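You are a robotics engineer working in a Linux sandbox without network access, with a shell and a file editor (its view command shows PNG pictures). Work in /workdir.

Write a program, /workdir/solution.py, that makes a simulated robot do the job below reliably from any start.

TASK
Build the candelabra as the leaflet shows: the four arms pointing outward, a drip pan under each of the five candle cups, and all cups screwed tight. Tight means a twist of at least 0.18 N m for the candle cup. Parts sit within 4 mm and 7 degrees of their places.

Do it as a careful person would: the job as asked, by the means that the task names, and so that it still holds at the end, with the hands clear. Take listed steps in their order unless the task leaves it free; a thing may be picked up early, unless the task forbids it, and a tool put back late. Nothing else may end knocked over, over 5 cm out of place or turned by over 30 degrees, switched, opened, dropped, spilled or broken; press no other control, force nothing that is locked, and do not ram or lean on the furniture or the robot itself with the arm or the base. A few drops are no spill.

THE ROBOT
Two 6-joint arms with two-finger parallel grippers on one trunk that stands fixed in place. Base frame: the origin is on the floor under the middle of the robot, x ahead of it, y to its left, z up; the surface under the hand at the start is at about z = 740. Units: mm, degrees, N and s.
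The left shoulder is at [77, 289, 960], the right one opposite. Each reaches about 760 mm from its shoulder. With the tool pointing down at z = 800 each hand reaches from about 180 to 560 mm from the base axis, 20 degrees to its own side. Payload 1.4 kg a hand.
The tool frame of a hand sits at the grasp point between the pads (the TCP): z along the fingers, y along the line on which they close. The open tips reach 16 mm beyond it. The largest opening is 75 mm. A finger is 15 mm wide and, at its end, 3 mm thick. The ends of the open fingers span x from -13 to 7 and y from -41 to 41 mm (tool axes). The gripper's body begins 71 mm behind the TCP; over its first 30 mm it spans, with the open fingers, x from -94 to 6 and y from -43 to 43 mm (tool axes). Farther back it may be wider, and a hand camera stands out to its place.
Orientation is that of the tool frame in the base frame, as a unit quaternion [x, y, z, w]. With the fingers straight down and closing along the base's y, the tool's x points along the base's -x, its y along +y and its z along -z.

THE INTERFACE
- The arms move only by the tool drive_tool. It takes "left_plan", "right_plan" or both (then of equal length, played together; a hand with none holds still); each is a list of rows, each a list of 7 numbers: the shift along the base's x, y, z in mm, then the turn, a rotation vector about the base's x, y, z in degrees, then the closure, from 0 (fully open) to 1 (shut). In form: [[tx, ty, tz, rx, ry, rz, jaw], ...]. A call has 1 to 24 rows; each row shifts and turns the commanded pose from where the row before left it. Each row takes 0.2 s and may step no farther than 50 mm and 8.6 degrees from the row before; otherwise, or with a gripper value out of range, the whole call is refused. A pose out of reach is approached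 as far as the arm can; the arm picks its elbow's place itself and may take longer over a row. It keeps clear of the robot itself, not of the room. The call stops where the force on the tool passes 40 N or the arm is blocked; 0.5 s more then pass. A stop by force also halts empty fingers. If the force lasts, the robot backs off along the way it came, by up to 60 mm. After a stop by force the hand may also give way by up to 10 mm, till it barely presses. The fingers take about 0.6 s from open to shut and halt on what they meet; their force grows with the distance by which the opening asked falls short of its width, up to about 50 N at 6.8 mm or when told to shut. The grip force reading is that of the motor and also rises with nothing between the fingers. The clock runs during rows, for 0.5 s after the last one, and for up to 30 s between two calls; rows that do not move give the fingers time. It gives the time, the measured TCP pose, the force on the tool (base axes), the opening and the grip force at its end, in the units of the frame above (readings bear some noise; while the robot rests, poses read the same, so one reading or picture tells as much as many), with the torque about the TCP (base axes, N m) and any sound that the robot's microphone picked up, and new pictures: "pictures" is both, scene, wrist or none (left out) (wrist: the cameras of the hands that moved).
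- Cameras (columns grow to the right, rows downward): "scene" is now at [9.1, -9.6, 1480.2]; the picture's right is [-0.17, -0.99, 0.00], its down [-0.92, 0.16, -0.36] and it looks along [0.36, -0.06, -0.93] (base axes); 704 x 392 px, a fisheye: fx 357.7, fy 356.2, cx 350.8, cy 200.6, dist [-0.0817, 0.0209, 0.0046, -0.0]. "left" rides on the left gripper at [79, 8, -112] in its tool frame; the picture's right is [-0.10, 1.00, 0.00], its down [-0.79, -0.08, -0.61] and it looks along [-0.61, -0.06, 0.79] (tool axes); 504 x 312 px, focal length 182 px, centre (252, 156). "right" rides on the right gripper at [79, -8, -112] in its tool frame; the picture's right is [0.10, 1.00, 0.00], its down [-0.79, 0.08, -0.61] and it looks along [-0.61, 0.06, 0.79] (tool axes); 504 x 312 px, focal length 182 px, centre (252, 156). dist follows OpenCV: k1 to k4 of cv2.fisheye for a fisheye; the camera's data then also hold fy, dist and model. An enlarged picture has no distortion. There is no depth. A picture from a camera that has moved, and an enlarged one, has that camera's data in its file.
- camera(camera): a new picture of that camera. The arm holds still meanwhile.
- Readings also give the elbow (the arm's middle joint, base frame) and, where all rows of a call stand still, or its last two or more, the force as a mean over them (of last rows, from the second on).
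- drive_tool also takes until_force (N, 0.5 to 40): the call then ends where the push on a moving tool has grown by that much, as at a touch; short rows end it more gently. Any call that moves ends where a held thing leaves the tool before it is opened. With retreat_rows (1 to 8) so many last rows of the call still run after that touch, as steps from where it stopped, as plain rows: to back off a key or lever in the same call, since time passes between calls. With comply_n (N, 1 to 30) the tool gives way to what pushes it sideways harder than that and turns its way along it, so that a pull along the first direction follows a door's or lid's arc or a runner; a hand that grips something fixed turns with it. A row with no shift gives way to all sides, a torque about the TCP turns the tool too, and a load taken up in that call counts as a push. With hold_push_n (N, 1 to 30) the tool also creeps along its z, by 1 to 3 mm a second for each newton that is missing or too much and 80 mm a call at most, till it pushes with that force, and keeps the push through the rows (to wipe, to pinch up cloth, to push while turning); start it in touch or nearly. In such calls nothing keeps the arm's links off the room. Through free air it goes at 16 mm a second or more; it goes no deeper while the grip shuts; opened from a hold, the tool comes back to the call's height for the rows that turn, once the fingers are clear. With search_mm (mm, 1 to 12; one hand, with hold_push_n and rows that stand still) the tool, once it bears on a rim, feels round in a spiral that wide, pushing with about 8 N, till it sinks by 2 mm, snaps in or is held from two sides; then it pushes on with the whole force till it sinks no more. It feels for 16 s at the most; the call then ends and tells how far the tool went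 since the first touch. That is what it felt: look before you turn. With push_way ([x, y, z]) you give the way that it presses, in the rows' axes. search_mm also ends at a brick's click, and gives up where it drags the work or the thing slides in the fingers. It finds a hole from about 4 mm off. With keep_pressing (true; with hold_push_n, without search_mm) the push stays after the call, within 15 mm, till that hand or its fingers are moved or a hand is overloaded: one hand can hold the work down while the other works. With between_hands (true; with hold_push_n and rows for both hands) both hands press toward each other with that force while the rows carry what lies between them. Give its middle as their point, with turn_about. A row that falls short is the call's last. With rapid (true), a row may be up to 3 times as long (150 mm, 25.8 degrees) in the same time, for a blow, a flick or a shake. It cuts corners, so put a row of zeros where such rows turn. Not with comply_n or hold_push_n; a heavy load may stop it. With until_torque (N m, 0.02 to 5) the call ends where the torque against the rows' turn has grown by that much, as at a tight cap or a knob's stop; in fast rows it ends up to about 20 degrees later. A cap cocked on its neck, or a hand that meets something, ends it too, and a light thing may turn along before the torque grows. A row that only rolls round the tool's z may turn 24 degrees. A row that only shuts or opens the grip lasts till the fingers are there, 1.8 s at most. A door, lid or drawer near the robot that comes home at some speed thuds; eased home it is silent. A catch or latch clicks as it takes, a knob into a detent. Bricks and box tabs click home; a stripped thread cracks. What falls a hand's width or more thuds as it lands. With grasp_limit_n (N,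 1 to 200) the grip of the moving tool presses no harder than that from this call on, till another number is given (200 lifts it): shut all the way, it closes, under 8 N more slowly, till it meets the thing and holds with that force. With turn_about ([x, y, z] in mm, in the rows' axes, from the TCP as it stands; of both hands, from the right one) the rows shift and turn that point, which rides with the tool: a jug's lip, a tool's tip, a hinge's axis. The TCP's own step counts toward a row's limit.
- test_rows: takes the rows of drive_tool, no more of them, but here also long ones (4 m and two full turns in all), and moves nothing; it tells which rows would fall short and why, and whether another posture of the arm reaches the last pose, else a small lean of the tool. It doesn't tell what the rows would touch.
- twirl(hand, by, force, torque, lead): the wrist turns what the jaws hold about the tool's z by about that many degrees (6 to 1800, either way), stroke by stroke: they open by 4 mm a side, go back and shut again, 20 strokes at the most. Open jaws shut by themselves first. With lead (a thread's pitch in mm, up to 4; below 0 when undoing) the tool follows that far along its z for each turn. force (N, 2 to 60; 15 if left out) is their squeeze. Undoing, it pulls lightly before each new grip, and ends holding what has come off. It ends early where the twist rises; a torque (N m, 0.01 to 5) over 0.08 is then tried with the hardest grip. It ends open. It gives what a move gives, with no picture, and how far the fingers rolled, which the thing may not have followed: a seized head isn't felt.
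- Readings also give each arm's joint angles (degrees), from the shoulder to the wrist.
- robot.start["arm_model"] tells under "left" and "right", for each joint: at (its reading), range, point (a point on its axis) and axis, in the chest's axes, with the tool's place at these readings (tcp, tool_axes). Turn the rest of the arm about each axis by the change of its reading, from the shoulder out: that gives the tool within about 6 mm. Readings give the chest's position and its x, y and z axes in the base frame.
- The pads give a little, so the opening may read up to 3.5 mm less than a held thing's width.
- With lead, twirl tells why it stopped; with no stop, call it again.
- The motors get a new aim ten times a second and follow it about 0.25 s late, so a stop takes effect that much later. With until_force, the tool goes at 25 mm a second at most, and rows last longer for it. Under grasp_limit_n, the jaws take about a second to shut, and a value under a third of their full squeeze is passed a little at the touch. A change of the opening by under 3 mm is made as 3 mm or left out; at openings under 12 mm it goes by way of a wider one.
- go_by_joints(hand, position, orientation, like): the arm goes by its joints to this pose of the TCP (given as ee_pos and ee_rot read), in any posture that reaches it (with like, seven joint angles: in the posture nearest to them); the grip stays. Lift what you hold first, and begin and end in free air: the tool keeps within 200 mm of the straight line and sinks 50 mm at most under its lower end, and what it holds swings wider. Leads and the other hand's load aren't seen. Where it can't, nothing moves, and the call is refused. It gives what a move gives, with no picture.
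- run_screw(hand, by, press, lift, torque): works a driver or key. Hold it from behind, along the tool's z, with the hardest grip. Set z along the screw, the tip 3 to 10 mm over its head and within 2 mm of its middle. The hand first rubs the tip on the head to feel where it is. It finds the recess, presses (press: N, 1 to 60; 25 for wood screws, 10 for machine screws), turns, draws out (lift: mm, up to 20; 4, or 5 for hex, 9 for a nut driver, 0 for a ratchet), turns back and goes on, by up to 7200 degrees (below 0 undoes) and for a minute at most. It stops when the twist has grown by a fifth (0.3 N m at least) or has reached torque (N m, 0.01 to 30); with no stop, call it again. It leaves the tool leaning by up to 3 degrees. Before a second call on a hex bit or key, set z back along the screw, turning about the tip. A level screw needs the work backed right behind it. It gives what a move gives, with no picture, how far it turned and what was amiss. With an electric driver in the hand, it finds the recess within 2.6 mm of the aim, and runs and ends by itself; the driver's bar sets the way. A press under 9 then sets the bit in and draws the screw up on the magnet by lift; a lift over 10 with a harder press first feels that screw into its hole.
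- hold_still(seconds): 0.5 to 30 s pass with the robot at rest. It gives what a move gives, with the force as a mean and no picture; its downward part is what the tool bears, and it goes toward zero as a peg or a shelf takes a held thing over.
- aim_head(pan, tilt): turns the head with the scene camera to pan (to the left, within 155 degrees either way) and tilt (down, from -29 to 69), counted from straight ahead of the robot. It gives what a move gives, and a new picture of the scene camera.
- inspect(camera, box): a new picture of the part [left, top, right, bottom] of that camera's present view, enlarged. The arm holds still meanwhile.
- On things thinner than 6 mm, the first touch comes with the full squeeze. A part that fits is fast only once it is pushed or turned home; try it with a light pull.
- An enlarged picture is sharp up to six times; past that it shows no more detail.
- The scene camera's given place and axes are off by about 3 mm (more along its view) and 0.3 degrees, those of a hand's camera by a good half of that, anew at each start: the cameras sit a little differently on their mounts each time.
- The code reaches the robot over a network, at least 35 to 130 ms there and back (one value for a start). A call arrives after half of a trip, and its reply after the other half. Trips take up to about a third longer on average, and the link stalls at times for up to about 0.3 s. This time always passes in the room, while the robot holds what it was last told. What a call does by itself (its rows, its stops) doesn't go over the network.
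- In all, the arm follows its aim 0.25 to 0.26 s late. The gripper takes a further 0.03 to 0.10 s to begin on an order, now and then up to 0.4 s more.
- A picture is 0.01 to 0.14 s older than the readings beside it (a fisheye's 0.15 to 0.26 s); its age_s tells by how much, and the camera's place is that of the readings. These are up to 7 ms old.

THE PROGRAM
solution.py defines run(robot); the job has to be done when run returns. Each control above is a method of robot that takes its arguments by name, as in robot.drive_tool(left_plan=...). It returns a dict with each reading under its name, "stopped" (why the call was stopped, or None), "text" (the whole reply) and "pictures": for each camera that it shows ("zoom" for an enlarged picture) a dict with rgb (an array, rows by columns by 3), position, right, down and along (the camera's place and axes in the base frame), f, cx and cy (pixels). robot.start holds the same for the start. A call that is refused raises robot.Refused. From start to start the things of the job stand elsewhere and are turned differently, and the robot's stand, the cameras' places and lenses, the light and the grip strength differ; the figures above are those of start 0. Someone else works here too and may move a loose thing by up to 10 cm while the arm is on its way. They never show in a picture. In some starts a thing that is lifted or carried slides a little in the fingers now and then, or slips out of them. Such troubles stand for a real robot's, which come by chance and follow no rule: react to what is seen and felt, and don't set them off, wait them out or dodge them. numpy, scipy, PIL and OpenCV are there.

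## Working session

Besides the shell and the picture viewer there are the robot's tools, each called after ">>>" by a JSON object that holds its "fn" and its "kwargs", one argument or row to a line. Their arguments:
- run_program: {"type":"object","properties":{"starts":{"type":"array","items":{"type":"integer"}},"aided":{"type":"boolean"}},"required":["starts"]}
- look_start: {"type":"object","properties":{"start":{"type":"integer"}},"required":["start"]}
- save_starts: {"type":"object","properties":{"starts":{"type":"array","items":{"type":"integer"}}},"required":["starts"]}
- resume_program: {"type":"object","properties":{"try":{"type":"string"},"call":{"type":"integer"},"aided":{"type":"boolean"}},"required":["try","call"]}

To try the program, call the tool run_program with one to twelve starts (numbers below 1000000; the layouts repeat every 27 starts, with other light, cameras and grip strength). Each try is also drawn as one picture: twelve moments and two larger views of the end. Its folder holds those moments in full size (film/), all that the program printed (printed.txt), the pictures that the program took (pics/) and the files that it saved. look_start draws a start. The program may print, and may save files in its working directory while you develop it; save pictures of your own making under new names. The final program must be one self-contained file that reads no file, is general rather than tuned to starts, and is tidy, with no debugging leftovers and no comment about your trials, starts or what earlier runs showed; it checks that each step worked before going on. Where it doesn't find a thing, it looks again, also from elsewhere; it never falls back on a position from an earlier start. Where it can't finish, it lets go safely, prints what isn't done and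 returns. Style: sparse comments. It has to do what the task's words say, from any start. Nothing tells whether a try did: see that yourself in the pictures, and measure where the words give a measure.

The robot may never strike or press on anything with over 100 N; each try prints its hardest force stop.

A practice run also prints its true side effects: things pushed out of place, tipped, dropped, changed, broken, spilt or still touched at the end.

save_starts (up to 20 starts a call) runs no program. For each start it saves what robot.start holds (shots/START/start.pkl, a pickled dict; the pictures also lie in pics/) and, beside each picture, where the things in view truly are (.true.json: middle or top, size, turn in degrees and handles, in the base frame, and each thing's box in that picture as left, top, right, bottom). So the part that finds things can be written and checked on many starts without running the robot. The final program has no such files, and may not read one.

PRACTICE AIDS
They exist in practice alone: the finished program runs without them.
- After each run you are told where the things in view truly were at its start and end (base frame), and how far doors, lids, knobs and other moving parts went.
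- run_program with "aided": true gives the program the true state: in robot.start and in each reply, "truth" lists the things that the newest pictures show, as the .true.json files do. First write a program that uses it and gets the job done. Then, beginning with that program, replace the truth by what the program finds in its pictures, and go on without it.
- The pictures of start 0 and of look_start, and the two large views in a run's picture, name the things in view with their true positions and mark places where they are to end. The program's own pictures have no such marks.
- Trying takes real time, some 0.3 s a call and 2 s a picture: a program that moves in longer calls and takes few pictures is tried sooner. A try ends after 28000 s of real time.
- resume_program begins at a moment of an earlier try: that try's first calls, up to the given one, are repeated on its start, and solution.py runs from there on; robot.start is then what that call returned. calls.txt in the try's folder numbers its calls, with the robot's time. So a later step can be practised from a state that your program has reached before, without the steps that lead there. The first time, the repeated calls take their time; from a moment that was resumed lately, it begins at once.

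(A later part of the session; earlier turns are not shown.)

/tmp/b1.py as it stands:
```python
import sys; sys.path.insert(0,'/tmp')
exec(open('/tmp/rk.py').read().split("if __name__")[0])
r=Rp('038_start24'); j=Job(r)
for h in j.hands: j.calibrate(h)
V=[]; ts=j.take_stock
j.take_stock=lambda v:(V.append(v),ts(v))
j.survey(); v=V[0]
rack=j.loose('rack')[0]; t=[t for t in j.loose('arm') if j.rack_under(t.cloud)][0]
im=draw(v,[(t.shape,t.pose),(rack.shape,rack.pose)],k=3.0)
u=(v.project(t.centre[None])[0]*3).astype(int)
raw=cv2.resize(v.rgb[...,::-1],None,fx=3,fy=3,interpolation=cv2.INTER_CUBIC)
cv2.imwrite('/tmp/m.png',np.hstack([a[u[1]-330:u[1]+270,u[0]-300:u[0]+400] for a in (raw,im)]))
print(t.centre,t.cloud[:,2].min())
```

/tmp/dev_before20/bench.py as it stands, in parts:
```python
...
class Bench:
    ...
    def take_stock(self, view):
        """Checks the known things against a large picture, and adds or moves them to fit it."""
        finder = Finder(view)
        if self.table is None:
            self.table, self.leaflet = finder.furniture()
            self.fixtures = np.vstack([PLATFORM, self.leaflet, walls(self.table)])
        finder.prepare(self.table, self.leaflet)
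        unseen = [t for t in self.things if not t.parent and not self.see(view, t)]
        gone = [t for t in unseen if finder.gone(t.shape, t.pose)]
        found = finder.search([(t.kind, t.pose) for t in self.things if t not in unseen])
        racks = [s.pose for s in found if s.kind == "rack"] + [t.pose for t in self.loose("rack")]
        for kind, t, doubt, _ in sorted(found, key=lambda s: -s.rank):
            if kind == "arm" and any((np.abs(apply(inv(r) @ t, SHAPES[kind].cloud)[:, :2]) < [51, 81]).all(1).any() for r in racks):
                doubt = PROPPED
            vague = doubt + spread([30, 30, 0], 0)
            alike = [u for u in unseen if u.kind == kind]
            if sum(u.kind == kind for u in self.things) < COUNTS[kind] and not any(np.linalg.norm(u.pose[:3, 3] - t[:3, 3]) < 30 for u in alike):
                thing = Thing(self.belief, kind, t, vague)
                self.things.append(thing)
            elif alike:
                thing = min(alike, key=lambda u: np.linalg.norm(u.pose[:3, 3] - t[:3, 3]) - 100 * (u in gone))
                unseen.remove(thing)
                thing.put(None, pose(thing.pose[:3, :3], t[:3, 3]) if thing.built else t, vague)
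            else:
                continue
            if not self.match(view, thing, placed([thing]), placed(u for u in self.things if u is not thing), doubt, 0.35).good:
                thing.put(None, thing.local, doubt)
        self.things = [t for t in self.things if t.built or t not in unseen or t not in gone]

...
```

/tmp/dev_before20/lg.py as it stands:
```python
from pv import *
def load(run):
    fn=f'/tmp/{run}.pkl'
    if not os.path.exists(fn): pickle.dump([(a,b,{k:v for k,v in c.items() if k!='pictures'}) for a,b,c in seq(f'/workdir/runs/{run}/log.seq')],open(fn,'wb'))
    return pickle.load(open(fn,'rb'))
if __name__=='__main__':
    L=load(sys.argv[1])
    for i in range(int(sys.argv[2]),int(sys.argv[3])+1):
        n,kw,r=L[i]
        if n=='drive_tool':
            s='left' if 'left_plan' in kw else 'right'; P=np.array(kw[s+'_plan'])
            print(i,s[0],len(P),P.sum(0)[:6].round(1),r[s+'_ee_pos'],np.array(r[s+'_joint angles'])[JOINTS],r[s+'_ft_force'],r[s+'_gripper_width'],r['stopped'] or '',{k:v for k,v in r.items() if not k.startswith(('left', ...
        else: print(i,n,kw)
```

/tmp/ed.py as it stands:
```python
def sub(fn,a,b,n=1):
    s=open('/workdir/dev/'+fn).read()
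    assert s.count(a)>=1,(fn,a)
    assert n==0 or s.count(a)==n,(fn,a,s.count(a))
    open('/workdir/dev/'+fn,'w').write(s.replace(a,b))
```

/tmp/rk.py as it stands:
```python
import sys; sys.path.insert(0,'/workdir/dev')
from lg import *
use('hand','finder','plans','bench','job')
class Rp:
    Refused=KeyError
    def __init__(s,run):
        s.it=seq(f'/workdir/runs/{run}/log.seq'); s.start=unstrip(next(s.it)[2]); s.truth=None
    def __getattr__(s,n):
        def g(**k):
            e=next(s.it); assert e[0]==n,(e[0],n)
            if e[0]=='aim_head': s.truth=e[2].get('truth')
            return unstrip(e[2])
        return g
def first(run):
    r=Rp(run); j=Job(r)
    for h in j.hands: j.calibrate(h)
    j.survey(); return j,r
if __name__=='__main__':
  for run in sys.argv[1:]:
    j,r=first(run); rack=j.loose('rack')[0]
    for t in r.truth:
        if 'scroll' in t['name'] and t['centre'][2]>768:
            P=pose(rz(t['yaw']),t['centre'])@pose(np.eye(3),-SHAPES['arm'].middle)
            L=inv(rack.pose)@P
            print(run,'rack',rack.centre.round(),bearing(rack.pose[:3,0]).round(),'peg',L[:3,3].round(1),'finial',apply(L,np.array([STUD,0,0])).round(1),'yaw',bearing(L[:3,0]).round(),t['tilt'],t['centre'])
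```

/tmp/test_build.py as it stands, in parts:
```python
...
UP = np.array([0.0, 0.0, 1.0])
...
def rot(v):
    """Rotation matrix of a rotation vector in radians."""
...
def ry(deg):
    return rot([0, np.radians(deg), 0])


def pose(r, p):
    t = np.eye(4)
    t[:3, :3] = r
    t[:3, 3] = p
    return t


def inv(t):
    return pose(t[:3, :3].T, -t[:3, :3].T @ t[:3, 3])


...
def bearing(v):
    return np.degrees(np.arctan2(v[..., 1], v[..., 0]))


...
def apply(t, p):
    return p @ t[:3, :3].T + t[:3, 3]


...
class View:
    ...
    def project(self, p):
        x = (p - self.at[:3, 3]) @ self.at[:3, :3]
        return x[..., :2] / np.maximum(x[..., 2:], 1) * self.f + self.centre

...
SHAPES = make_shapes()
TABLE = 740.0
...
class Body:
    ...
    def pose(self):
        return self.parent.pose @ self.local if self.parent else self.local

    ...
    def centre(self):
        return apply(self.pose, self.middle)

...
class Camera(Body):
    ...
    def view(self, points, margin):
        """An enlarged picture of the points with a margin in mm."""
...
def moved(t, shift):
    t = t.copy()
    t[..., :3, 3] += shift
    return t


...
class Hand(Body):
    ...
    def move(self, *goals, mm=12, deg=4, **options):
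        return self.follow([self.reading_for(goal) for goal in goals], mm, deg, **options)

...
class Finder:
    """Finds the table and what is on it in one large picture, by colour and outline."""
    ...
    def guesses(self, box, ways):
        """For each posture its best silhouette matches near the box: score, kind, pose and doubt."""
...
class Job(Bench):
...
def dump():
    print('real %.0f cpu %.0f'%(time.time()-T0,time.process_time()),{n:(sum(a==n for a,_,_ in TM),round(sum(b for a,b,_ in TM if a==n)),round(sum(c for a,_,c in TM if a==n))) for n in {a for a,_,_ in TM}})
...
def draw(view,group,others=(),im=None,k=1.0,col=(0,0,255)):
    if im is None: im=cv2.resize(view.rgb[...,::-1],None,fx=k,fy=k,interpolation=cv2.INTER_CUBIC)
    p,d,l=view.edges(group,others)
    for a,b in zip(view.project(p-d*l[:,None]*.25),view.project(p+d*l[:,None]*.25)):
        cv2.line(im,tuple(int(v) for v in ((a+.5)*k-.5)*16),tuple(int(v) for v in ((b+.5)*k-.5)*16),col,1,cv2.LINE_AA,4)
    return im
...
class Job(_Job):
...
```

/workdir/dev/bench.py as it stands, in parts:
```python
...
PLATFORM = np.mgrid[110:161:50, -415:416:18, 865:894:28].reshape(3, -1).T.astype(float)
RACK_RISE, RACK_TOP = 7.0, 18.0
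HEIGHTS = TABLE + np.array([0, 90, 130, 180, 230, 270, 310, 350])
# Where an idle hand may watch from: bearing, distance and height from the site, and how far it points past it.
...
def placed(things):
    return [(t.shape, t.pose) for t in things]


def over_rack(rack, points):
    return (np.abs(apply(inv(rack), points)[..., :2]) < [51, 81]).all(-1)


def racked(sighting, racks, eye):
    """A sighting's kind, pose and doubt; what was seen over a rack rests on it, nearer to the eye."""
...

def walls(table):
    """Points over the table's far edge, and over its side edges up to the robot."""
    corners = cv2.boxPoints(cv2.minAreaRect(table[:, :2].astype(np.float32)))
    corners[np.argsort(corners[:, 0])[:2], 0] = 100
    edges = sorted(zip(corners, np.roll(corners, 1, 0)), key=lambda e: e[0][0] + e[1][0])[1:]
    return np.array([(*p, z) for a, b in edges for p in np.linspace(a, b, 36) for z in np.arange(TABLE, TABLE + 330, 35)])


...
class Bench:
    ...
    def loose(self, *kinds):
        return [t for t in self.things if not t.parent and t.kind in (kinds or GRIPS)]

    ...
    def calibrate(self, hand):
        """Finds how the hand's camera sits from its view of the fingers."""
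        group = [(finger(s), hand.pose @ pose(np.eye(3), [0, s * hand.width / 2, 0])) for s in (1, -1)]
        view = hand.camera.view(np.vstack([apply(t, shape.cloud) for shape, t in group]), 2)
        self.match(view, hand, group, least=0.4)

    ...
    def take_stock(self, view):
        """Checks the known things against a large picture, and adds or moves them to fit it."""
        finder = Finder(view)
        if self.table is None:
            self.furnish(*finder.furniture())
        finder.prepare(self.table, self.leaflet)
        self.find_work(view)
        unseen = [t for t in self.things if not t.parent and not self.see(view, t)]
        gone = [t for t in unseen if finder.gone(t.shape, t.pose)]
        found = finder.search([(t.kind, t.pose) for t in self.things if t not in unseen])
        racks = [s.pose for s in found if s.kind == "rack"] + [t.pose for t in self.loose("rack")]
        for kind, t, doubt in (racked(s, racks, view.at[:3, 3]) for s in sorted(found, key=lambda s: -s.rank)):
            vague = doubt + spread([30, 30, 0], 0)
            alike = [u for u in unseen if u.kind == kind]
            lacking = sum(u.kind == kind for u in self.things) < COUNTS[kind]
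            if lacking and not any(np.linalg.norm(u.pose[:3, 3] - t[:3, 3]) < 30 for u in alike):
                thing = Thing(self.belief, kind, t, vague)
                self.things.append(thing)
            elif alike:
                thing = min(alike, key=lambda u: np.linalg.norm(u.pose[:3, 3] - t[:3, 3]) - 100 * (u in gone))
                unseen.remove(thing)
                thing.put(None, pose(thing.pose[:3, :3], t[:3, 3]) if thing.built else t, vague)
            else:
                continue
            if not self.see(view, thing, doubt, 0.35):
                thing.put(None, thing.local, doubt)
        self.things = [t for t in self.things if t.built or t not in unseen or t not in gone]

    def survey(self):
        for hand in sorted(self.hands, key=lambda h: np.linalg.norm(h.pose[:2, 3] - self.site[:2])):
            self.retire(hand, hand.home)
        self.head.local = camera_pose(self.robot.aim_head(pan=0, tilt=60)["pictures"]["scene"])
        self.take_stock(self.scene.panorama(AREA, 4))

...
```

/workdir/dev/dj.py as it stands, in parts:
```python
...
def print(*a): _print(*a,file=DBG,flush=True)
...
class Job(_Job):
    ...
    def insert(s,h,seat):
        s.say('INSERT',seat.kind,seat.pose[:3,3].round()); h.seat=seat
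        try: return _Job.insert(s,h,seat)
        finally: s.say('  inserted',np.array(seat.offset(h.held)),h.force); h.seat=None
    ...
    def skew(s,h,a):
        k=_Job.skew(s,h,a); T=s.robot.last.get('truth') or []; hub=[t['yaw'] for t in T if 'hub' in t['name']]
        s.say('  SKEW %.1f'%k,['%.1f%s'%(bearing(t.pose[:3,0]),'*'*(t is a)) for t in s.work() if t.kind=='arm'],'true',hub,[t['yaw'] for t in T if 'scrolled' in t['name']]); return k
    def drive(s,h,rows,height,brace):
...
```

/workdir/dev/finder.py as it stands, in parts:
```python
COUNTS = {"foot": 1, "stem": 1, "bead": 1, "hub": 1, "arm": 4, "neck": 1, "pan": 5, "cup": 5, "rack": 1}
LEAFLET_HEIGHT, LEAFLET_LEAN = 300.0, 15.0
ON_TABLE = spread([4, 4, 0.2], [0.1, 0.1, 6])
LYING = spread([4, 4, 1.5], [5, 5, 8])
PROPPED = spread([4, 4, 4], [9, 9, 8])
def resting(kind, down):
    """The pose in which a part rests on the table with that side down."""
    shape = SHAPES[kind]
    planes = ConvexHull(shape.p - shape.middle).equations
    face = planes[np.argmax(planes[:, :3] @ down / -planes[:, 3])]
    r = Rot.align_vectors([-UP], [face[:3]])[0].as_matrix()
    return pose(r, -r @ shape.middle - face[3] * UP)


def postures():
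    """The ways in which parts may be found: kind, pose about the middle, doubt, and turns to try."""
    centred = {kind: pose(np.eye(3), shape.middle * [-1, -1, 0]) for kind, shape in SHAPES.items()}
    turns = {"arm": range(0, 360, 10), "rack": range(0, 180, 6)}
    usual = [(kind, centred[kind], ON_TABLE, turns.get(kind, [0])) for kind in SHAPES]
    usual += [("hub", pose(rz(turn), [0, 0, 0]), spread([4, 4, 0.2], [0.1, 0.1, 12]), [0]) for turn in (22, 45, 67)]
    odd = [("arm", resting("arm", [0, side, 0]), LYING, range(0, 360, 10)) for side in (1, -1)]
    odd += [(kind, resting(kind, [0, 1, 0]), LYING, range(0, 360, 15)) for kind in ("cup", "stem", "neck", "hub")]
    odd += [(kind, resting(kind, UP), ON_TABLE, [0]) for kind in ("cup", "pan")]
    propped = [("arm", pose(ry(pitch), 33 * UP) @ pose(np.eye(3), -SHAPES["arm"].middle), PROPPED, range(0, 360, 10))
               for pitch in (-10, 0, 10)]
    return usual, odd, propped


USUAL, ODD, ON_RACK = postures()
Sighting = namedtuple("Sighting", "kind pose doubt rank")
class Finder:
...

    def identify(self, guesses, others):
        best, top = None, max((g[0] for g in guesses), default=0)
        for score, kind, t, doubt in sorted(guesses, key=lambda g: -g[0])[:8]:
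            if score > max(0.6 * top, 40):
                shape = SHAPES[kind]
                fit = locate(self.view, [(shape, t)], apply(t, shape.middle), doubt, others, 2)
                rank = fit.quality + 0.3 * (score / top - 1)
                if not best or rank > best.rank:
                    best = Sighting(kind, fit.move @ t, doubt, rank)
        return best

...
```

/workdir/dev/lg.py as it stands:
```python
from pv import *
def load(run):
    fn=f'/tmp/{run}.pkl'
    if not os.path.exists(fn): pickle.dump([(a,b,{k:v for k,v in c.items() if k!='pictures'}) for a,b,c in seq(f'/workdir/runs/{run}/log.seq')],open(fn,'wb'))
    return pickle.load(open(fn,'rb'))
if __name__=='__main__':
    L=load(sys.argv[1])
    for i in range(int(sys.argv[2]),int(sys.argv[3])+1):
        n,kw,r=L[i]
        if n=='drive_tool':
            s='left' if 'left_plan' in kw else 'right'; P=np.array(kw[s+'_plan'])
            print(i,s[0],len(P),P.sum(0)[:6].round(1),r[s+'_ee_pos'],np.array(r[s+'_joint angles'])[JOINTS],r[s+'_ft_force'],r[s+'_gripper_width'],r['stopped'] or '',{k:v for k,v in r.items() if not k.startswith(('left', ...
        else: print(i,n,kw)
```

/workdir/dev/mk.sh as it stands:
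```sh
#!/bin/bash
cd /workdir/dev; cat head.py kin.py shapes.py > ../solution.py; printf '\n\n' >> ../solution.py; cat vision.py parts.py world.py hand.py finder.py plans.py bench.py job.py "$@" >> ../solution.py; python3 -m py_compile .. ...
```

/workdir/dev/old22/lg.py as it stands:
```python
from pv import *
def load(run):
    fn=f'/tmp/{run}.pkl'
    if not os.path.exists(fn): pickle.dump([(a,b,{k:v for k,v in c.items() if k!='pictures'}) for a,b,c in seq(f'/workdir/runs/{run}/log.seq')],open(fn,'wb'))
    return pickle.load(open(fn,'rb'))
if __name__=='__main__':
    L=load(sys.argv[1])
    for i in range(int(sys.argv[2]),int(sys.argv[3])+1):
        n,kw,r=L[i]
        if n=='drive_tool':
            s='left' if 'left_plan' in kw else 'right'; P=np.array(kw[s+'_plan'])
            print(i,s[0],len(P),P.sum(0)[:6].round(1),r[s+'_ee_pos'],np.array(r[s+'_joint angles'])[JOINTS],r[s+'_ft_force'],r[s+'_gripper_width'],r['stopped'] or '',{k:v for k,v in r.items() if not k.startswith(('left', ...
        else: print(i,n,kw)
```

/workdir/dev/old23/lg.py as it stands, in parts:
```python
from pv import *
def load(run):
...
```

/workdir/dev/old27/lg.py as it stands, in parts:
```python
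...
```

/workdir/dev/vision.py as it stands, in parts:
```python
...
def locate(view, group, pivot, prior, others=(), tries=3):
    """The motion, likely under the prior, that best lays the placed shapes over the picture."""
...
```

```bash
cd /workdir/dev; cat > /tmp/b2.py <<'EOF'
import sys; sys.path.insert(0,'/tmp')
exec(open('/tmp/rk.py').read().split("if __name__")[0])
r=Rp(sys.argv[1]); j=Job(r)
for h in j.hands: j.calibrate(h)
V=[]; ts=j.take_stock
j.take_stock=lambda v:(V.append(v),ts(v))
j.survey(); v=V[0]
rack=j.loose('rack')[0]
im=draw(v,placed(j.things),k=2.0)
u=(v.project(rack.centre[None])[0]*2).astype(int)
raw=cv2.resize(v.rgb[...,::-1],None,fx=2,fy=2,interpolation=cv2.INTER_CUBIC)
cv2.imwrite('/tmp/m.png',np.hstack([a[max(0,u[1]-330):u[1]+330,u[0]-380:u[0]+380] for a in (raw,im)]))
print([(t.kind,t.centre.round().tolist(),round(t.pose[2,2],2)) for t in j.things])
EOF
python3 /tmp/b2.py 040_start52
```

```text
[('pan', [430.0, 91.0, 764.0], np.float64(-1.0)), ('hub', [465.0, 225.0, 753.0], np.float64(1.0)), ('rack', [498.0, 109.0, 749.0], np.float64(1.0)), ('cup', [644.0, -155.0, 756.0], np.float64(1.0)), ('cup', [659.0, -393.0, 756.0], np.float64(1.0)), ('cup', [496.0, -354.0, 756.0], np.float64(1.0)), ('bead', [700.0, 269.0, 749.0], np.float64(1.0)), ('cup', [595.0, -298.0, 756.0], np.float64(1.0)), ('cup', [669.0, -297.0, 756.0], np.float64(1.0)), ('arm', [457.0, -167.0, 766.0], np.float64(1.0)), ('arm', [521.0, -167.0, 766.0], np.float64(1.0)), ('arm', [647.0, 119.0, 766.0], np.float64(1.0)), ('foot', [606.0, -48.0, 830.0], np.float64(1.0)), ('arm', [541.0, 228.0, 766.0], np.float64(1.0)), ('neck', [532.0, 360.0, 758.0], np.float64(1.0)), ('stem', [635.0, 251.0, 762.0], np.float64(1.0)), ('pan', [472.0, -258.0, 746.0], np.float64(1.0)), ('pan', [548.0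, -235.0, 746.0], np.float64(1.0)), ('pan', [561.0, -485.0, 746.0], np.float64(1.0)), ('pan', [440.0, -79.0, 746.0], np.float64(1.0))]
```

View /tmp/m.png

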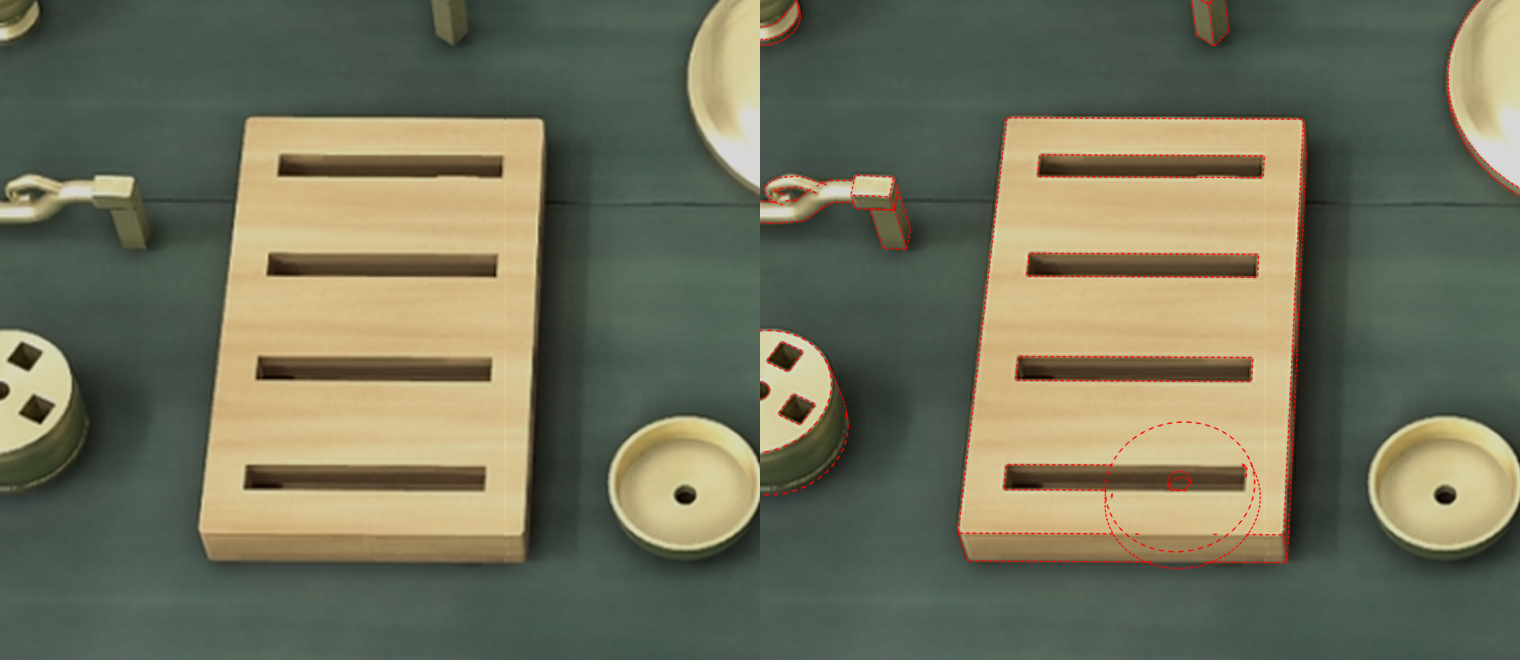

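```bash
cd /workdir/dev; cat pv.py; cat > /tmp/reg.py <<'EOF'
import sys,glob; sys.path.insert(0,'/tmp')
exec(open('/tmp/rk.py').read().split("if __name__")[0])
NAMES={'foot':'foot','stem':'stem','bead':'bead','hub':'hub','scrolled':'arm','neck':'neck','pan':'pan','cup':'cup'}
tag,k,n=sys.argv[1],int(sys.argv[2]),int(sys.argv[3]); out={}
runs=[p.split('/')[-2] for p in sorted(glob.glob('/workdir/runs/*/log.seq')) if p.split('/')[-2][:3] not in ('034','038','039')]
seen={}
for r in runs: seen[r.split('start')[1]]=r
for run in sorted(seen.values())[k::n]:
    try: j,r=first(run)
    except Exception as e: print(run,'ERR',repr(e)[:60]); continue
    out[run]=[(t.kind,t.pose,t.centre) for t in j.things]
pickle.dump(out,open(f'/tmp/reg_{tag}_{k}.pkl','wb'))
EOF
ls /workdir/runs/*/log.seq | wc -l; ls /workdir/runs/*/log.seq | sed 's/.*start//; s/\/.*//' | sort -un | tr '\n' ' '; (OMP_NUM_THREADS=1 python3 /tmp/reg.py old 0 2 & OMP_NUM_THREADS=1 python3 /tmp/reg.py old 1 2; wait) 2>&1 | tail -40
```

```text
from dbg import *
use('kin','shapes','vision','parts','world')
np.set_printoptions(suppress=True,precision=2,linewidth=170)
STARTS=list(range(20))
def seq(fn):
    with open(fn,'rb') as f:
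        while True:
            try: yield pickle.load(f)
            except EOFError: return
def unstrip(r):
    r=dict(r); r['pictures']={k:{a:(b if a!='rgb' else cv2.imdecode(b,1)[...,::-1].copy()) for a,b in p.items()} for k,p in r['pictures'].items()}; return r
class Fake:
    def __init__(s,n):
        s.L=list(seq(f'/workdir/runs/%s_start{n}/log.seq'%('018' if n in (10,11,13,14,15,16,17,19) else '015'))); s.start=unstrip(s.L[0][2]); s.i=3
        s.truth=[e[2]['truth'] for e in s.L if e[0]=='aim_head'][0]
    def inspect(s,**kw): s.i+=1; return unstrip(s.L[s.i][2])
def pano(n):
    r=Fake(n); bel=Belief(); head=Body(bel,None,camera_pose(r.L[3][2]['pictures']['scene']),spread(0,0)); sc=Camera(r,bel,'scene',head,np.eye(4),spread([1.8,1.8,3],.2))
    v=sc.panorama(np.array([(x,y,740) for x in (180,470,800) for y in (-760,0,760)],float),4); v.robot=r; return v
166
0 1 2 3 4 5 6 7 8 9 10 11 12 13 14 15 16 17 18 19 20 24 27 28 29 30 31 32 33 34 35 36 37 38 39 40 41 42 43 44 45 46 47 48 49 50 51 52 53 54 55 56 57 58 59 60 61 62 63 64 65 66 67 68 69 70 71 72 73 78 81 82 83 84 85 86 90 91 93 96 99 105 110 117 120 147 174 201 255 282 309 
```

```bash
cd /workdir/dev; python3 - <<'EOF'
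exec(open('/tmp/ed.py').read())
s=open('bench.py').read()
a=s.index('def over_rack(rack, points):'); b=s.index('def walls(table):')
open('bench.py','w').write(s[:a]+s[b:])
sub('bench.py','RACK_RISE, RACK_TOP = 7.0, 18.0\n','')
sub('bench.py','''        racks = [s.pose for s in found if s.kind == "rack"] + [t.pose for t in self.loose("rack")]
        for kind, t, doubt in (racked(s, racks, view.at[:3, 3]) for s in sorted(found, key=lambda s: -s.rank)):
''','''        for kind, t, doubt, _ in sorted(found, key=lambda s: -s.rank):
''')
sub('finder.py','LEAFLET_HEIGHT, LEAFLET_LEAN = 300.0, 15.0\n','LEAFLET_HEIGHT, LEAFLET_LEAN = 300.0, 15.0\nRACK_TOP, RACK_RISE = 18.0, 7.0\n')
sub('finder.py','''USUAL, ODD, ON_RACK = postures()''','''def over_rack(rack, points):
    return (np.abs(apply(inv(rack), points)[..., :2]) < [51, 81]).all(-1)


USUAL, ODD, ON_RACK = postures()''')
sub('finder.py','''    def identify(self, guesses, others):''','''    def racked(self, kind, t, doubt, others):
        """A guess's pose and doubt; what is seen over the rack rests on it, nearer to the eye."""
        cloud, ray = apply(t, SHAPES[kind].cloud), self.view.at[:3, 3] - t[:3, 3]
        for over in (over_rack(at, cloud) for shape, at in others if shape is SHAPES["rack"] and kind not in ("rack", "foot")):
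            if over.mean() > 0.3:
                slotted = kind == "arm" and t[2, 2] > 0.9
                sunk = TABLE + (RACK_RISE - t[2, 3] if slotted else RACK_TOP - np.percentile(cloud[over, 2], 3))
                return moved(t, ray / ray[2] * max(0, sunk)), PROPPED
            if over.any() and kind == "arm":
                return t, PROPPED
        return t, doubt

    def identify(self, guesses, others):''')
sub('finder.py','''                shape = SHAPES[kind]
                fit =''','''                shape, (t, doubt) = SHAPES[kind], self.racked(kind, t, doubt, others)
                fit =''')
EOF
(OMP_NUM_THREADS=1 python3 /tmp/reg.py new 0 2 & OMP_NUM_THREADS=1 python3 /tmp/reg.py new 1 2; wait) 2>&1 | tail -40; cat > /tmp/cmp.py <<'EOF'
import pickle,numpy as np,sys
from collections import Counter
L=lambda t:{**pickle.load(open(f'/tmp/reg_{t}_0.pkl','rb')),**pickle.load(open(f'/tmp/reg_{t}_1.pkl','rb'))}
A,B=L('old'),L(sys.argv[1] if len(sys.argv)>1 else 'new'); print(len(A),len(B))
for run in sorted(A):
    a,b=A[run],B[run]
    for nm,x in (('old',a),('new',b)):
        odd=[(k,c.round().tolist(),round(p[2,2],2)) for k,p,c in x if p[2,2]<0.97]
        if len(x)!=20 or odd: print(run,nm,len(x),odd)
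    for k,p,c in b:
        d=[(np.linalg.norm(c-c2),p2,c2) for k2,p2,c2 in a if k2==k]; e,p2,c2=min(d,key=lambda z:z[0]) if d else (99,p,c)
        if e>1.5: print('   ',run,k,c.round(1),'old',c2.round(1),'tilt %.0f %.0f'%(np.degrees(np.arccos(min(1,p[2,2]))),np.degrees(np.arccos(min(1,p2[2,2])))))
EOF
python3 /tmp/cmp.py
```

```text
91 91
020_start9 old 20 [('arm', [326.0, 234.0, 747.0], np.float64(0.02))]
020_start9 new 20 [('arm', [326.0, 234.0, 747.0], np.float64(0.02))]
021_start13 old 20 [('arm', [449.0, 119.0, 764.0], np.float64(-0.0))]
    021_start13 arm [404.  337.7 766. ] old [369.4 267.3 766. ] tilt 0 0
    022_start15 arm [507.3 210.1 770.2] old [505.6 209.4 772.8] tilt 0 0
022_start36 old 20 [('arm', [318.0, 232.0, 746.0], np.float64(0.03))]
022_start36 new 20 [('arm', [317.0, 232.0, 746.0], np.float64(0.03))]
026_start63 old 20 [('arm', [319.0, 240.0, 747.0], np.float64(0.01))]
026_start63 new 20 [('arm', [319.0, 240.0, 747.0], np.float64(0.01))]
    027_start57 arm [437.9 238.  763.5] old [436.4 237.3 766. ] tilt 1 0
    027_start57 arm [331.4 266.8 768.6] old [329.8 265.5 772.3] tilt 0 0
027_start90 old 20 [('arm', [318.0, 234.0, 746.0], np.float64(0.03))]
027_start90 new 20 [('arm', [318.0, 234.0, 746.0], np.float64(0.03))]
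028_start117 old 19 [('arm', [324.0, 237.0, 746.0], np.float64(0.02))]
028_start117 new 19 [('arm', [324.0, 237.0, 746.0], np.float64(0.02))]
    031_start120 arm [331.8 433.4 771.6] old [331.2 432.7 772.9] tilt 0 0
    032_start66 arm [328.  432.7 771.1] old [327.2 431.7 772.9] tilt 0 0
    037_start12 arm [333.9 436.5 771.2] old [333.2 435.6 772.8] tilt 0 0
    037_start39 arm [337.7 432.7 770.4] old [336.8 431.4 772.6] tilt 1 0
    040_start51 arm [388.5 259.2 771. ] old [387.6 258.6 772.8] tilt 0 0
040_start52 old 20 [('pan', [430.0, 91.0, 764.0], np.float64(-1.0))]
    040_start52 pan [439.3  10.  746.3] old [430.2  91.1 764.4] tilt 0 180
    040_start78 arm [384.7 269.9 771.1] old [383.8 269.3 772.9] tilt 0 0
```

```bash
cd /workdir/dev; python3 - <<'EOF'
exec(open('/tmp/ed.py').read())
sub('finder.py','''                shape, (t, doubt) = SHAPES[kind], self.racked(kind, t, doubt, others)
''','''                shape, t = SHAPES[kind], self.racked(kind, t, doubt, others)[0]
''')
sub('finder.py','''best = Sighting(kind, fit.move @ t, doubt, rank)''','''best = Sighting(kind, *self.racked(kind, fit.move @ t, doubt, others), rank)''')
EOF
(OMP_NUM_THREADS=1 python3 /tmp/reg.py new 0 2 & OMP_NUM_THREADS=1 python3 /tmp/reg.py new 1 2; wait) 2>&1 | tail -40; python3 /tmp/cmp.py; python3 /tmp/b1.py; cat > /tmp/b3.py <<'EOF'
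import sys; sys.path.insert(0,'/tmp')
exec(open('/tmp/rk.py').read().split("if __name__")[0])
from collections import Counter
r=Rp(sys.argv[1]); j=Job(r)
for h in j.hands: j.calibrate(h)
V=[]; ts=j.take_stock
j.take_stock=lambda v:(V.append(v),ts(v))
j.survey(); v=V[0]
im=draw(v,placed(j.things),k=1.0)
u=v.project(np.array([t.centre for t in j.things])); a=np.maximum(u.min(0)-150,0).astype(int); b=(u.max(0)+150).astype(int)
cv2.imwrite('/tmp/m.png',im[a[1]:b[1],a[0]:b[0]]); print(Counter(t.kind for t in j.things))
EOF
python3 /tmp/b3.py 028_start117
```

```text
91 91
020_start9 old 20 [('arm', [326.0, 234.0, 747.0], np.float64(0.02))]
020_start9 new 20 [('arm', [326.0, 234.0, 747.0], np.float64(0.02))]
021_start13 old 20 [('arm', [449.0, 119.0, 764.0], np.float64(-0.0))]
    021_start13 arm [404.  337.7 766. ] old [369.4 267.3 766. ] tilt 0 0
022_start36 old 20 [('arm', [318.0, 232.0, 746.0], np.float64(0.03))]
022_start36 new 20 [('arm', [318.0, 232.0, 746.0], np.float64(0.03))]
026_start63 old 20 [('arm', [319.0, 240.0, 747.0], np.float64(0.01))]
026_start63 new 20 [('arm', [319.0, 240.0, 747.0], np.float64(0.01))]
027_start90 old 20 [('arm', [318.0, 234.0, 746.0], np.float64(0.03))]
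027_start90 new 20 [('arm', [318.0, 234.0, 746.0], np.float64(0.03))]
028_start117 old 19 [('arm', [324.0, 237.0, 746.0], np.float64(0.02))]
028_start117 new 19 [('arm', [324.0, 237.0, 746.0], np.float64(0.02))]
    028_start96 arm [510.3 211.9 773.6] old [508.  210.9 777. ] tilt 1 0
040_start52 old 20 [('pan', [430.0, 91.0, 764.0], np.float64(-1.0))]
    040_start52 pan [439.3  10.  746.3] old [430.2  91.1 764.4] tilt 0 180
Counter({'pan': 5, 'cup': 4, 'arm': 4, 'bead': 1, 'rack': 1, 'hub': 1, 'stem': 1, 'foot': 1, 'neck': 1})Traceback (most recent call last):
  File "/tmp/b1.py", line 8, in <module>
    rack=j.loose('rack')[0]; t=[t for t in j.loose('arm') if j.rack_under(t.cloud)][0]
                               ~~~~~~~~~~~~~~~~~~~~~~~~~~~~~~~~~~~~~~~~~~~~~~~~~~~~^^^
IndexError: list index out of range
```

View /tmp/m.png

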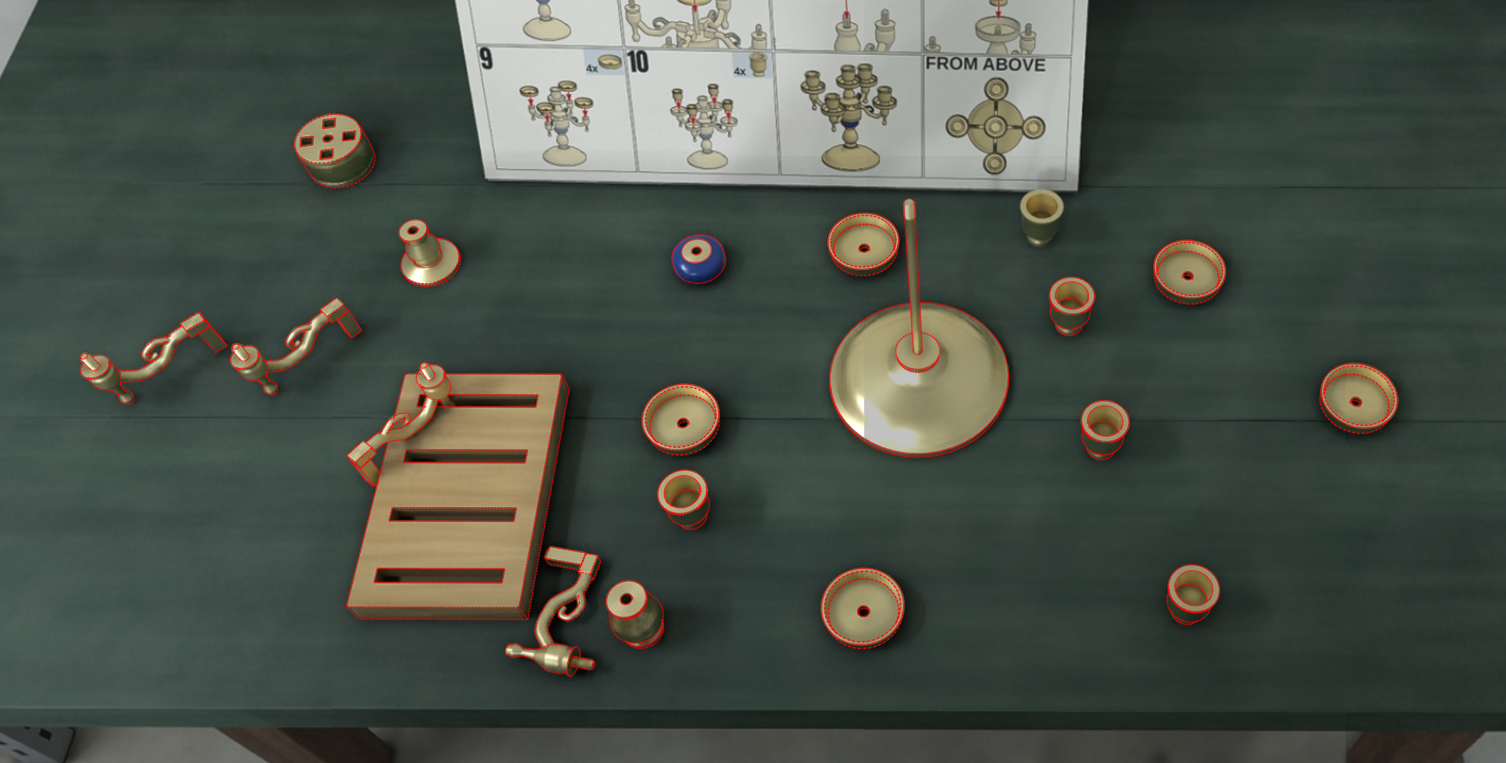

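```bash
cd /workdir/dev; grep -h "TROUBLE\|stock" /workdir/runs/028_start117/dbg.txt | cut -c1-150; cat /workdir/runs/028_start117/printed.txt; cat > /tmp/b4.py <<'EOF'
import sys; sys.path.insert(0,'/tmp')
exec(open('/tmp/rk.py').read().split("if __name__")[0])
r=Rp(sys.argv[1]); j=Job(r); P=np.array(eval(sys.argv[2]))
for h in j.hands: j.calibrate(h)
_id=Finder.identify
def ident(s,guesses,others):
    top=max((g[0] for g in guesses),default=0)
    if guesses and np.linalg.norm(apply(guesses[0][2],SHAPES[guesses[0][1]].middle)[:2]-P)<60:
        print('--',len(guesses))
        for score,kind,t,doubt in sorted(guesses,key=lambda g:-g[0])[:8]:
            sh=SHAPES[kind]; t2=s.racked(kind,t,doubt,others)[0]; o=[]
            for d in (doubt,PROPPED):
                f=locate(s.view,[(sh,t2)],apply(t2,sh.middle),d,others,2); o.append('q%.2f n%.0f zz%.2f'%(f.quality,f.support,(f.move@t2)[2,2]))
            print(kind,round(score),apply(t2,sh.middle).round(),t2[2,2].round(2),bearing(t2[:3,0]).round(),o)
    return _id(s,guesses,others)
Finder.identify=ident
j.survey()
print([(t.kind,t.centre.round().tolist(),round(t.pose[2,2],2)) for t in j.things if np.linalg.norm(t.centre[:2]-P)<60])
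EOF
python3 /tmp/b4.py 038_start24 "[379,284]"; python3 /tmp/b4.py 028_start117 "[680,-110]"; sed -n 60,168p vision.py
```

```text
13 t9 stock [('bead', 579, 186, 749, 1.0), ('rack', 402, 312, 749, 1.0), ('cup', 390, 172, 756, 1.0), ('cup', 328, -127, 756, 1.0), ('cup', 439, -81, 
75 t98 TROUBLE the foot was not in its place ['advance', 'mount', 'insert', 'insert', 'watch']
98 t123 stock [('bead', 574, 180, 749, 1.0), ('rack', 398, 308, 749, 1.0), ('cup', 384, 168, 756, 1.0), ('cup', 320, -130, 756, 1.0), ('cup', 431, -86
1030 t1360 stock [('rack', 402, 307, 749, 1.0), ('foot', 379, 17, 830, 1.0), ('cup', 601, -54, 756, 1.0)]
calls 1125 clock 1508 1 troubles
-- 13
rack 8407 [446. 262. 749.] 1.0 102.0 ['q0.89 n203 zz1.00', 'q0.89 n204 zz1.00']
foot 5212 [422. 257. 830.] 1.0 0.0 ['q0.22 n30 zz1.00', 'q0.26 n34 zz1.00']
hub 1211 [494. 272. 753.] 1.0 0.0 ['q0.21 n13 zz1.00', 'q0.19 n12 zz0.99']
hub 1206 [422. 254. 753.] 1.0 67.0 ['q0.17 n11 zz1.00', 'q0.19 n12 zz1.00']
hub 1194 [494. 247. 753.] 1.0 45.0 ['q0.20 n12 zz1.00', 'q0.23 n14 zz1.00']
hub 1193 [462. 259. 753.] 1.0 22.0 ['q0.16 n10 zz1.00', 'q0.19 n12 zz0.99']
pan 972 [491. 266. 746.] 1.0 0.0 ['q0.20 n14 zz1.00', 'q0.24 n16 zz1.00']
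arm 731 [486. 257. 766.] 1.0 90.0 ['q0.25 n18 zz1.00', 'q0.31 n22 zz0.98']
-- 11
arm 189 [369. 274. 773.] 1.0 -160.0 ['q0.39 n25 zz1.00', 'q0.41 n25 zz0.99']
arm 136 [383. 278. 773.] 1.0 20.0 ['q0.37 n25 zz1.00', 'q0.38 n23 zz0.99']
bead 112 [352. 274. 767.] 1.0 0.0 ['q0.38 n13 zz1.00', 'q0.39 n13 zz0.99']
stem 102 [353. 266. 780.] 1.0 0.0 ['q0.39 n19 zz1.00', 'q0.44 n22 zz1.00']
neck 100 [354. 276. 776.] 1.0 0.0 ['q0.35 n20 zz1.00', 'q0.36 n20 zz1.00']
cup 88 [350. 265. 774.] 1.0 0.0 ['q0.40 n21 zz1.00', 'q0.43 n23 zz1.00']
pan 33 [357. 274. 764.] 1.0 0.0 ['q0.28 n22 zz1.00', 'q0.28 n22 zz0.99']
hub -63 [356. 274. 771.] 1.0 45.0 ['q0.31 n21 zz1.00', 'q0.34 n24 zz1.00']
-- 20
arm 311 [371. 281. 764.] -0.0 -164.0 ['q0.42 n32 zz-0.08', 'q0.42 n32 zz-0.11']
arm 295 [379. 274. 764.] -0.0 16.0 ['q0.43 n34 zz-0.05', 'q0.42 n33 zz-0.07']
arm 241 [369. 277. 773.] 0.98 -170.0 ['q0.44 n29 zz0.99', 'q0.44 n29 zz0.99']
cup 206 [352. 281. 753.] 0.08 -150.0 ['q0.44 n12 zz0.03', 'q0.44 n12 zz0.01']
neck 201 [351. 281. 754.] -0.3 30.0 ['q0.40 n15 zz-0.22', 'q0.38 n15 zz-0.21']
stem 196 [355. 276. 772.] -0.15 -90.0 ['q0.42 n18 zz-0.16', 'q0.42 n18 zz-0.15']
arm 193 [369. 275. 773.] 1.0 -160.0 ['q0.42 n26 zz0.98', 'q0.42 n26 zz0.98']
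arm 189 [376. 275. 778.] 0.98 -160.0 ['q0.38 n22 zz0.97', 'q0.38 n22 zz0.97']
[]
[]
            ray = apply(inv(t), eye) - shape.p
            a, b = (shape.n0 * ray).sum(1) > 0, (shape.n1 * ray).sum(1) > 0
            keep = (a != b) | (shape.sharp & a)
            found.append((apply(t, shape.p[keep]), shape.d[keep] @ t[:3, :3].T, shape.length[keep]))
        p, d, length = map(np.concatenate, zip(*found))
        u = self.project(p)
        keep = ((u > 3) & (u < self.size - 4)).all(1)
        if self.blind and keep.any():
            keep[keep] = ~self.blind(p[keep], self)
        for shape, t in [*group, *others]:
            if keep.any():
                back = inv(t)
                keep[keep] = ~shape.hides(apply(back, p[keep]), apply(back, eye))
        return p[keep], d[keep], length[keep]

    def normals(self, p, d, length):
        u = self.project(p)
        along = self.project(p + 0.1 * d) - u
        size = np.linalg.norm(along, axis=1) + 1e-9
        return u, along[:, ::-1] * [1, -1] / size[:, None], np.minimum(size * length * 10, 10) / 10

    def steps(self, u, n, reach):
        """Colour steps along the normals: their offsets in pixels and how clear they are."""
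        s = np.arange(-reach - 1, reach + 1.1, 0.5)
        line = u[:, None] + s[:, None] * n[:, None]
        side = (n[:, ::-1] * [1, -1])[:, None]
        tone = sum(cv2.remap(self.tones, (line + k * side).astype(np.float32), None, cv2.INTER_LINEAR,
                             borderMode=cv2.BORDER_REPLICATE) for k in (-1.2, 0, 1.2)) / 3
        g = np.linalg.norm(tone[:, 2:] - tone[:, :-2], axis=2)
        a, b, c = g[:, :-2], g[:, 1:-1], g[:, 2:]
        clear = b / (1.2 + 0.03 * tone[:, 2:-2, 0])
        clear = np.where((b > a) & (b >= c), clear ** 2 / (clear ** 2 + 1), 0)
        clear *= np.sqrt(b / (ndimage.maximum_filter1d(b, 13, axis=1) + 1e-6))
        return s[2:-2] + 0.25 * (a - c) / np.minimum(a - 2 * b + c, -1e-6) * (clear > 0), clear

    def edge_maps(self, low, high, shrink):
        """Blurred edge strength by direction in a window, at reduced size."""
        crop = cv2.getRectSubPix(self.rgb, tuple(int(v) for v in high - low), tuple(map(float, (low + high - 1) / 2)))
        crop = cv2.resize(crop, tuple(int(v) for v in (high - low) // shrink), interpolation=cv2.INTER_AREA)
        tone = tones(crop)
        gx, gy = (cv2.Sobel(tone, cv2.CV_32F, *k, scale=1 / 8) for k in ((1, 0), (0, 1)))
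        xx, yy, xy = (gx * gx).sum(2), (gy * gy).sum(2), (gx * gy).sum(2)
        power = (xx + yy) / (2 + 0.05 * tone[..., 0]) ** 2
        strength, angle = power / (power + 1), np.arctan2(2 * xy, xx - yy)
        maps = [strength * (np.maximum(np.cos(angle - 2 * np.pi * k / BINS), 0) ** 2 - 0.2) for k in range(BINS)]
        return np.array([cv2.GaussianBlur(m.astype(np.float32), (0, 0), 0.8) for m in maps])


def edge_score(maps, u, n, w, size):
    """The match of the edge samples at u for every shift of the window."""
    bins = np.round(np.arctan2(n[:, 1], n[:, 0]) * BINS / np.pi).astype(int) % BINS
    score = np.zeros(size[::-1], np.float32)
    for k, (i, j), weight in zip(bins, np.round(u).astype(int), w):
        score += np.float32(weight) * maps[k, j:j + size[1], i:i + size[0]]
    return score / (w.sum() + 1e-9)


class Fit:
    def __init__(self, x, pivot, quality, support, cov):
        self.x, self.quality, self.support, self.cov = x, quality, support, cov
        self.move, self.good = shifted(x, pivot), False


def polish(view, group, pivot, prior, others, x, widths):
    """Draws the shapes' edges onto the nearest colour steps, from the motion x on."""
    stiff = np.linalg.inv(prior)
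    for width in widths:
        move = shifted(x, pivot)
        p, d, length = view.edges([(shape, move @ t) for shape, t in group], others)
        if not len(p):
            return Fit(x, pivot, 0.0, 0.0, prior)
        u, n, w = view.normals(p, d, length)
        jac = np.einsum("ni,nij->nj", n, view.flow(p, pivot + x[:3]))
        offset, clear = view.steps(u, n, int(np.ceil(2.5 * max(width, 1.6))))
        dx = np.zeros(6)
        for sigma in width * np.array([1, 0.9, 0.8, 0.7, 0.6, 0.6]):
            near = clear * np.exp(-0.5 * ((offset - (jac @ dx)[:, None]) / sigma) ** 2)
            total = near.sum(1)
            weight = w * total / (total + 0.25) / max(sigma, 0.7) ** 2
            info = jac.T @ (jac * weight[:, None]) + stiff
            dx = np.linalg.solve(info, jac.T @ (weight * (near * offset).sum(1) / (total + 1e-9)) - stiff @ x)
        x = np.r_[x[:3] + dx[:3], rotvec(rot(dx[3:]) @ rot(x[3:]))]
    match = (clear * np.exp(-0.5 * ((offset - (jac @ dx)[:, None]) / 1.1) ** 2)).max(1)
    return Fit(x, pivot, w @ match / (w.sum() + 1e-9), w @ match, np.linalg.inv(info))


def locate(view, group, pivot, prior, others=(), tries=3):
    """The motion, likely under the prior, that best lays the placed shapes over the picture."""
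    p, d, length = view.edges(group, others)
    if len(p) < 8:
        return Fit(np.zeros(6), pivot, 0.0, 0.0, prior)
    u, n, w = view.normals(p, d, length)
    flow = view.flow(p, pivot).mean(0)
    seen = flow @ prior @ flow.T + np.eye(2)
    reach = np.minimum(3 * np.sqrt(np.diag(seen)) + 2, 150)
    shrink = int(np.clip(np.ptp(u, axis=0).max() / 50, 1, 3))
    half = np.ceil(reach / shrink).astype(int)
    low = np.floor(u.min(0)).astype(int) - (half + 1) * shrink
    high = low + (np.ceil(np.ptp(u, axis=0) / shrink).astype(int) + 2 * half + 6) * shrink
    score = edge_score(view.edge_maps(low, high, shrink), (u - low + 0.5) / shrink - 0.5 - half, n, w, 2 * half + 1)
    shift = np.dstack(np.meshgrid(*(np.arange(-h, h + 1) * shrink for h in half)))
    score -= 0.004 * np.einsum("abi,ij,abj->ab", shift, np.linalg.inv(seen), shift)
    peaks = np.argwhere(score == ndimage.maximum_filter(score, 5))
    peaks = sorted(map(tuple, peaks), key=lambda k: -score[k])[:tries]
    gain = prior @ flow.T @ np.linalg.inv(seen)
    widths = (2 * shrink + 1, 3, 1.6, 0.9)[shrink == 1:]
    fits = [polish(view, group, pivot, prior, others, gain @ shift[k], widths)
            for k in peaks if score[k] >= score[peaks[0]] - 0.4 * abs(score[peaks[0]])]
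    return max(fits, key=lambda f: f.quality - 0.002 * f.x @ np.linalg.solve(prior, f.x))
```

```bash
cd /workdir/dev; python3 - <<'EOF'
exec(open('/tmp/ed.py').read())
sub('finder.py','''    propped = [("arm", pose(ry(pitch), 33 * UP) @ pose(np.eye(3), -SHAPES["arm"].middle), PROPPED, range(0, 360, 10))
               for pitch in (-10, 0, 10)]
''','''    tilts = [(pitch, 0, 33) for pitch in (-10, 0, 10)] + list(itertools.product((-14, 14), (-112, -68, 68, 112), [20]))
    propped = [("arm", pose(ry(pitch) @ rot(np.radians([roll, 0, 0])), z * UP) @ pose(np.eye(3), -SHAPES["arm"].middle),
                PROPPED, range(0, 360, 10)) for pitch, roll, z in tilts]
''')
EOF
time python3 /tmp/b4.py 038_start24 "[379,284]" | tail -10; python3 /tmp/b4.py 028_start117 "[601,-54]" | tail -22; python3 /tmp/b1.py
```

```text
-- 36
arm 497 [374. 283. 760.] -0.36 -170.0 ['q0.77 n54 zz-0.43', 'q0.77 n54 zz-0.43']
arm 367 [379. 275. 765.] 0.36 10.0 ['q0.43 n35 zz0.35', 'q0.43 n35 zz0.35']
arm 349 [372. 281. 767.] 0.36 -170.0 ['q0.32 n26 zz0.27', 'q0.32 n26 zz0.27']
arm 347 [369. 278. 769.] -0.36 -160.0 ['q0.43 n31 zz-0.42', 'q0.43 n31 zz-0.42']
arm 311 [371. 281. 764.] -0.0 -164.0 ['q0.42 n32 zz-0.08', 'q0.42 n32 zz-0.11']
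arm 295 [379. 274. 764.] -0.0 16.0 ['q0.43 n34 zz-0.05', 'q0.42 n33 zz-0.07']
arm 284 [377. 273. 772.] 0.36 20.0 ['q0.40 n31 zz0.45', 'q0.40 n31 zz0.45']
arm 276 [379. 273. 763.] -0.36 10.0 ['q0.37 n29 zz-0.41', 'q0.37 n29 zz-0.41']
[('arm', [374.0, 284.0, 759.0], np.float64(-0.43))]
[]
[374.01 284.4  758.82] 739.6930503642282
real	0m7.674s
user	0m7.725s
sys	0m0.194s
```

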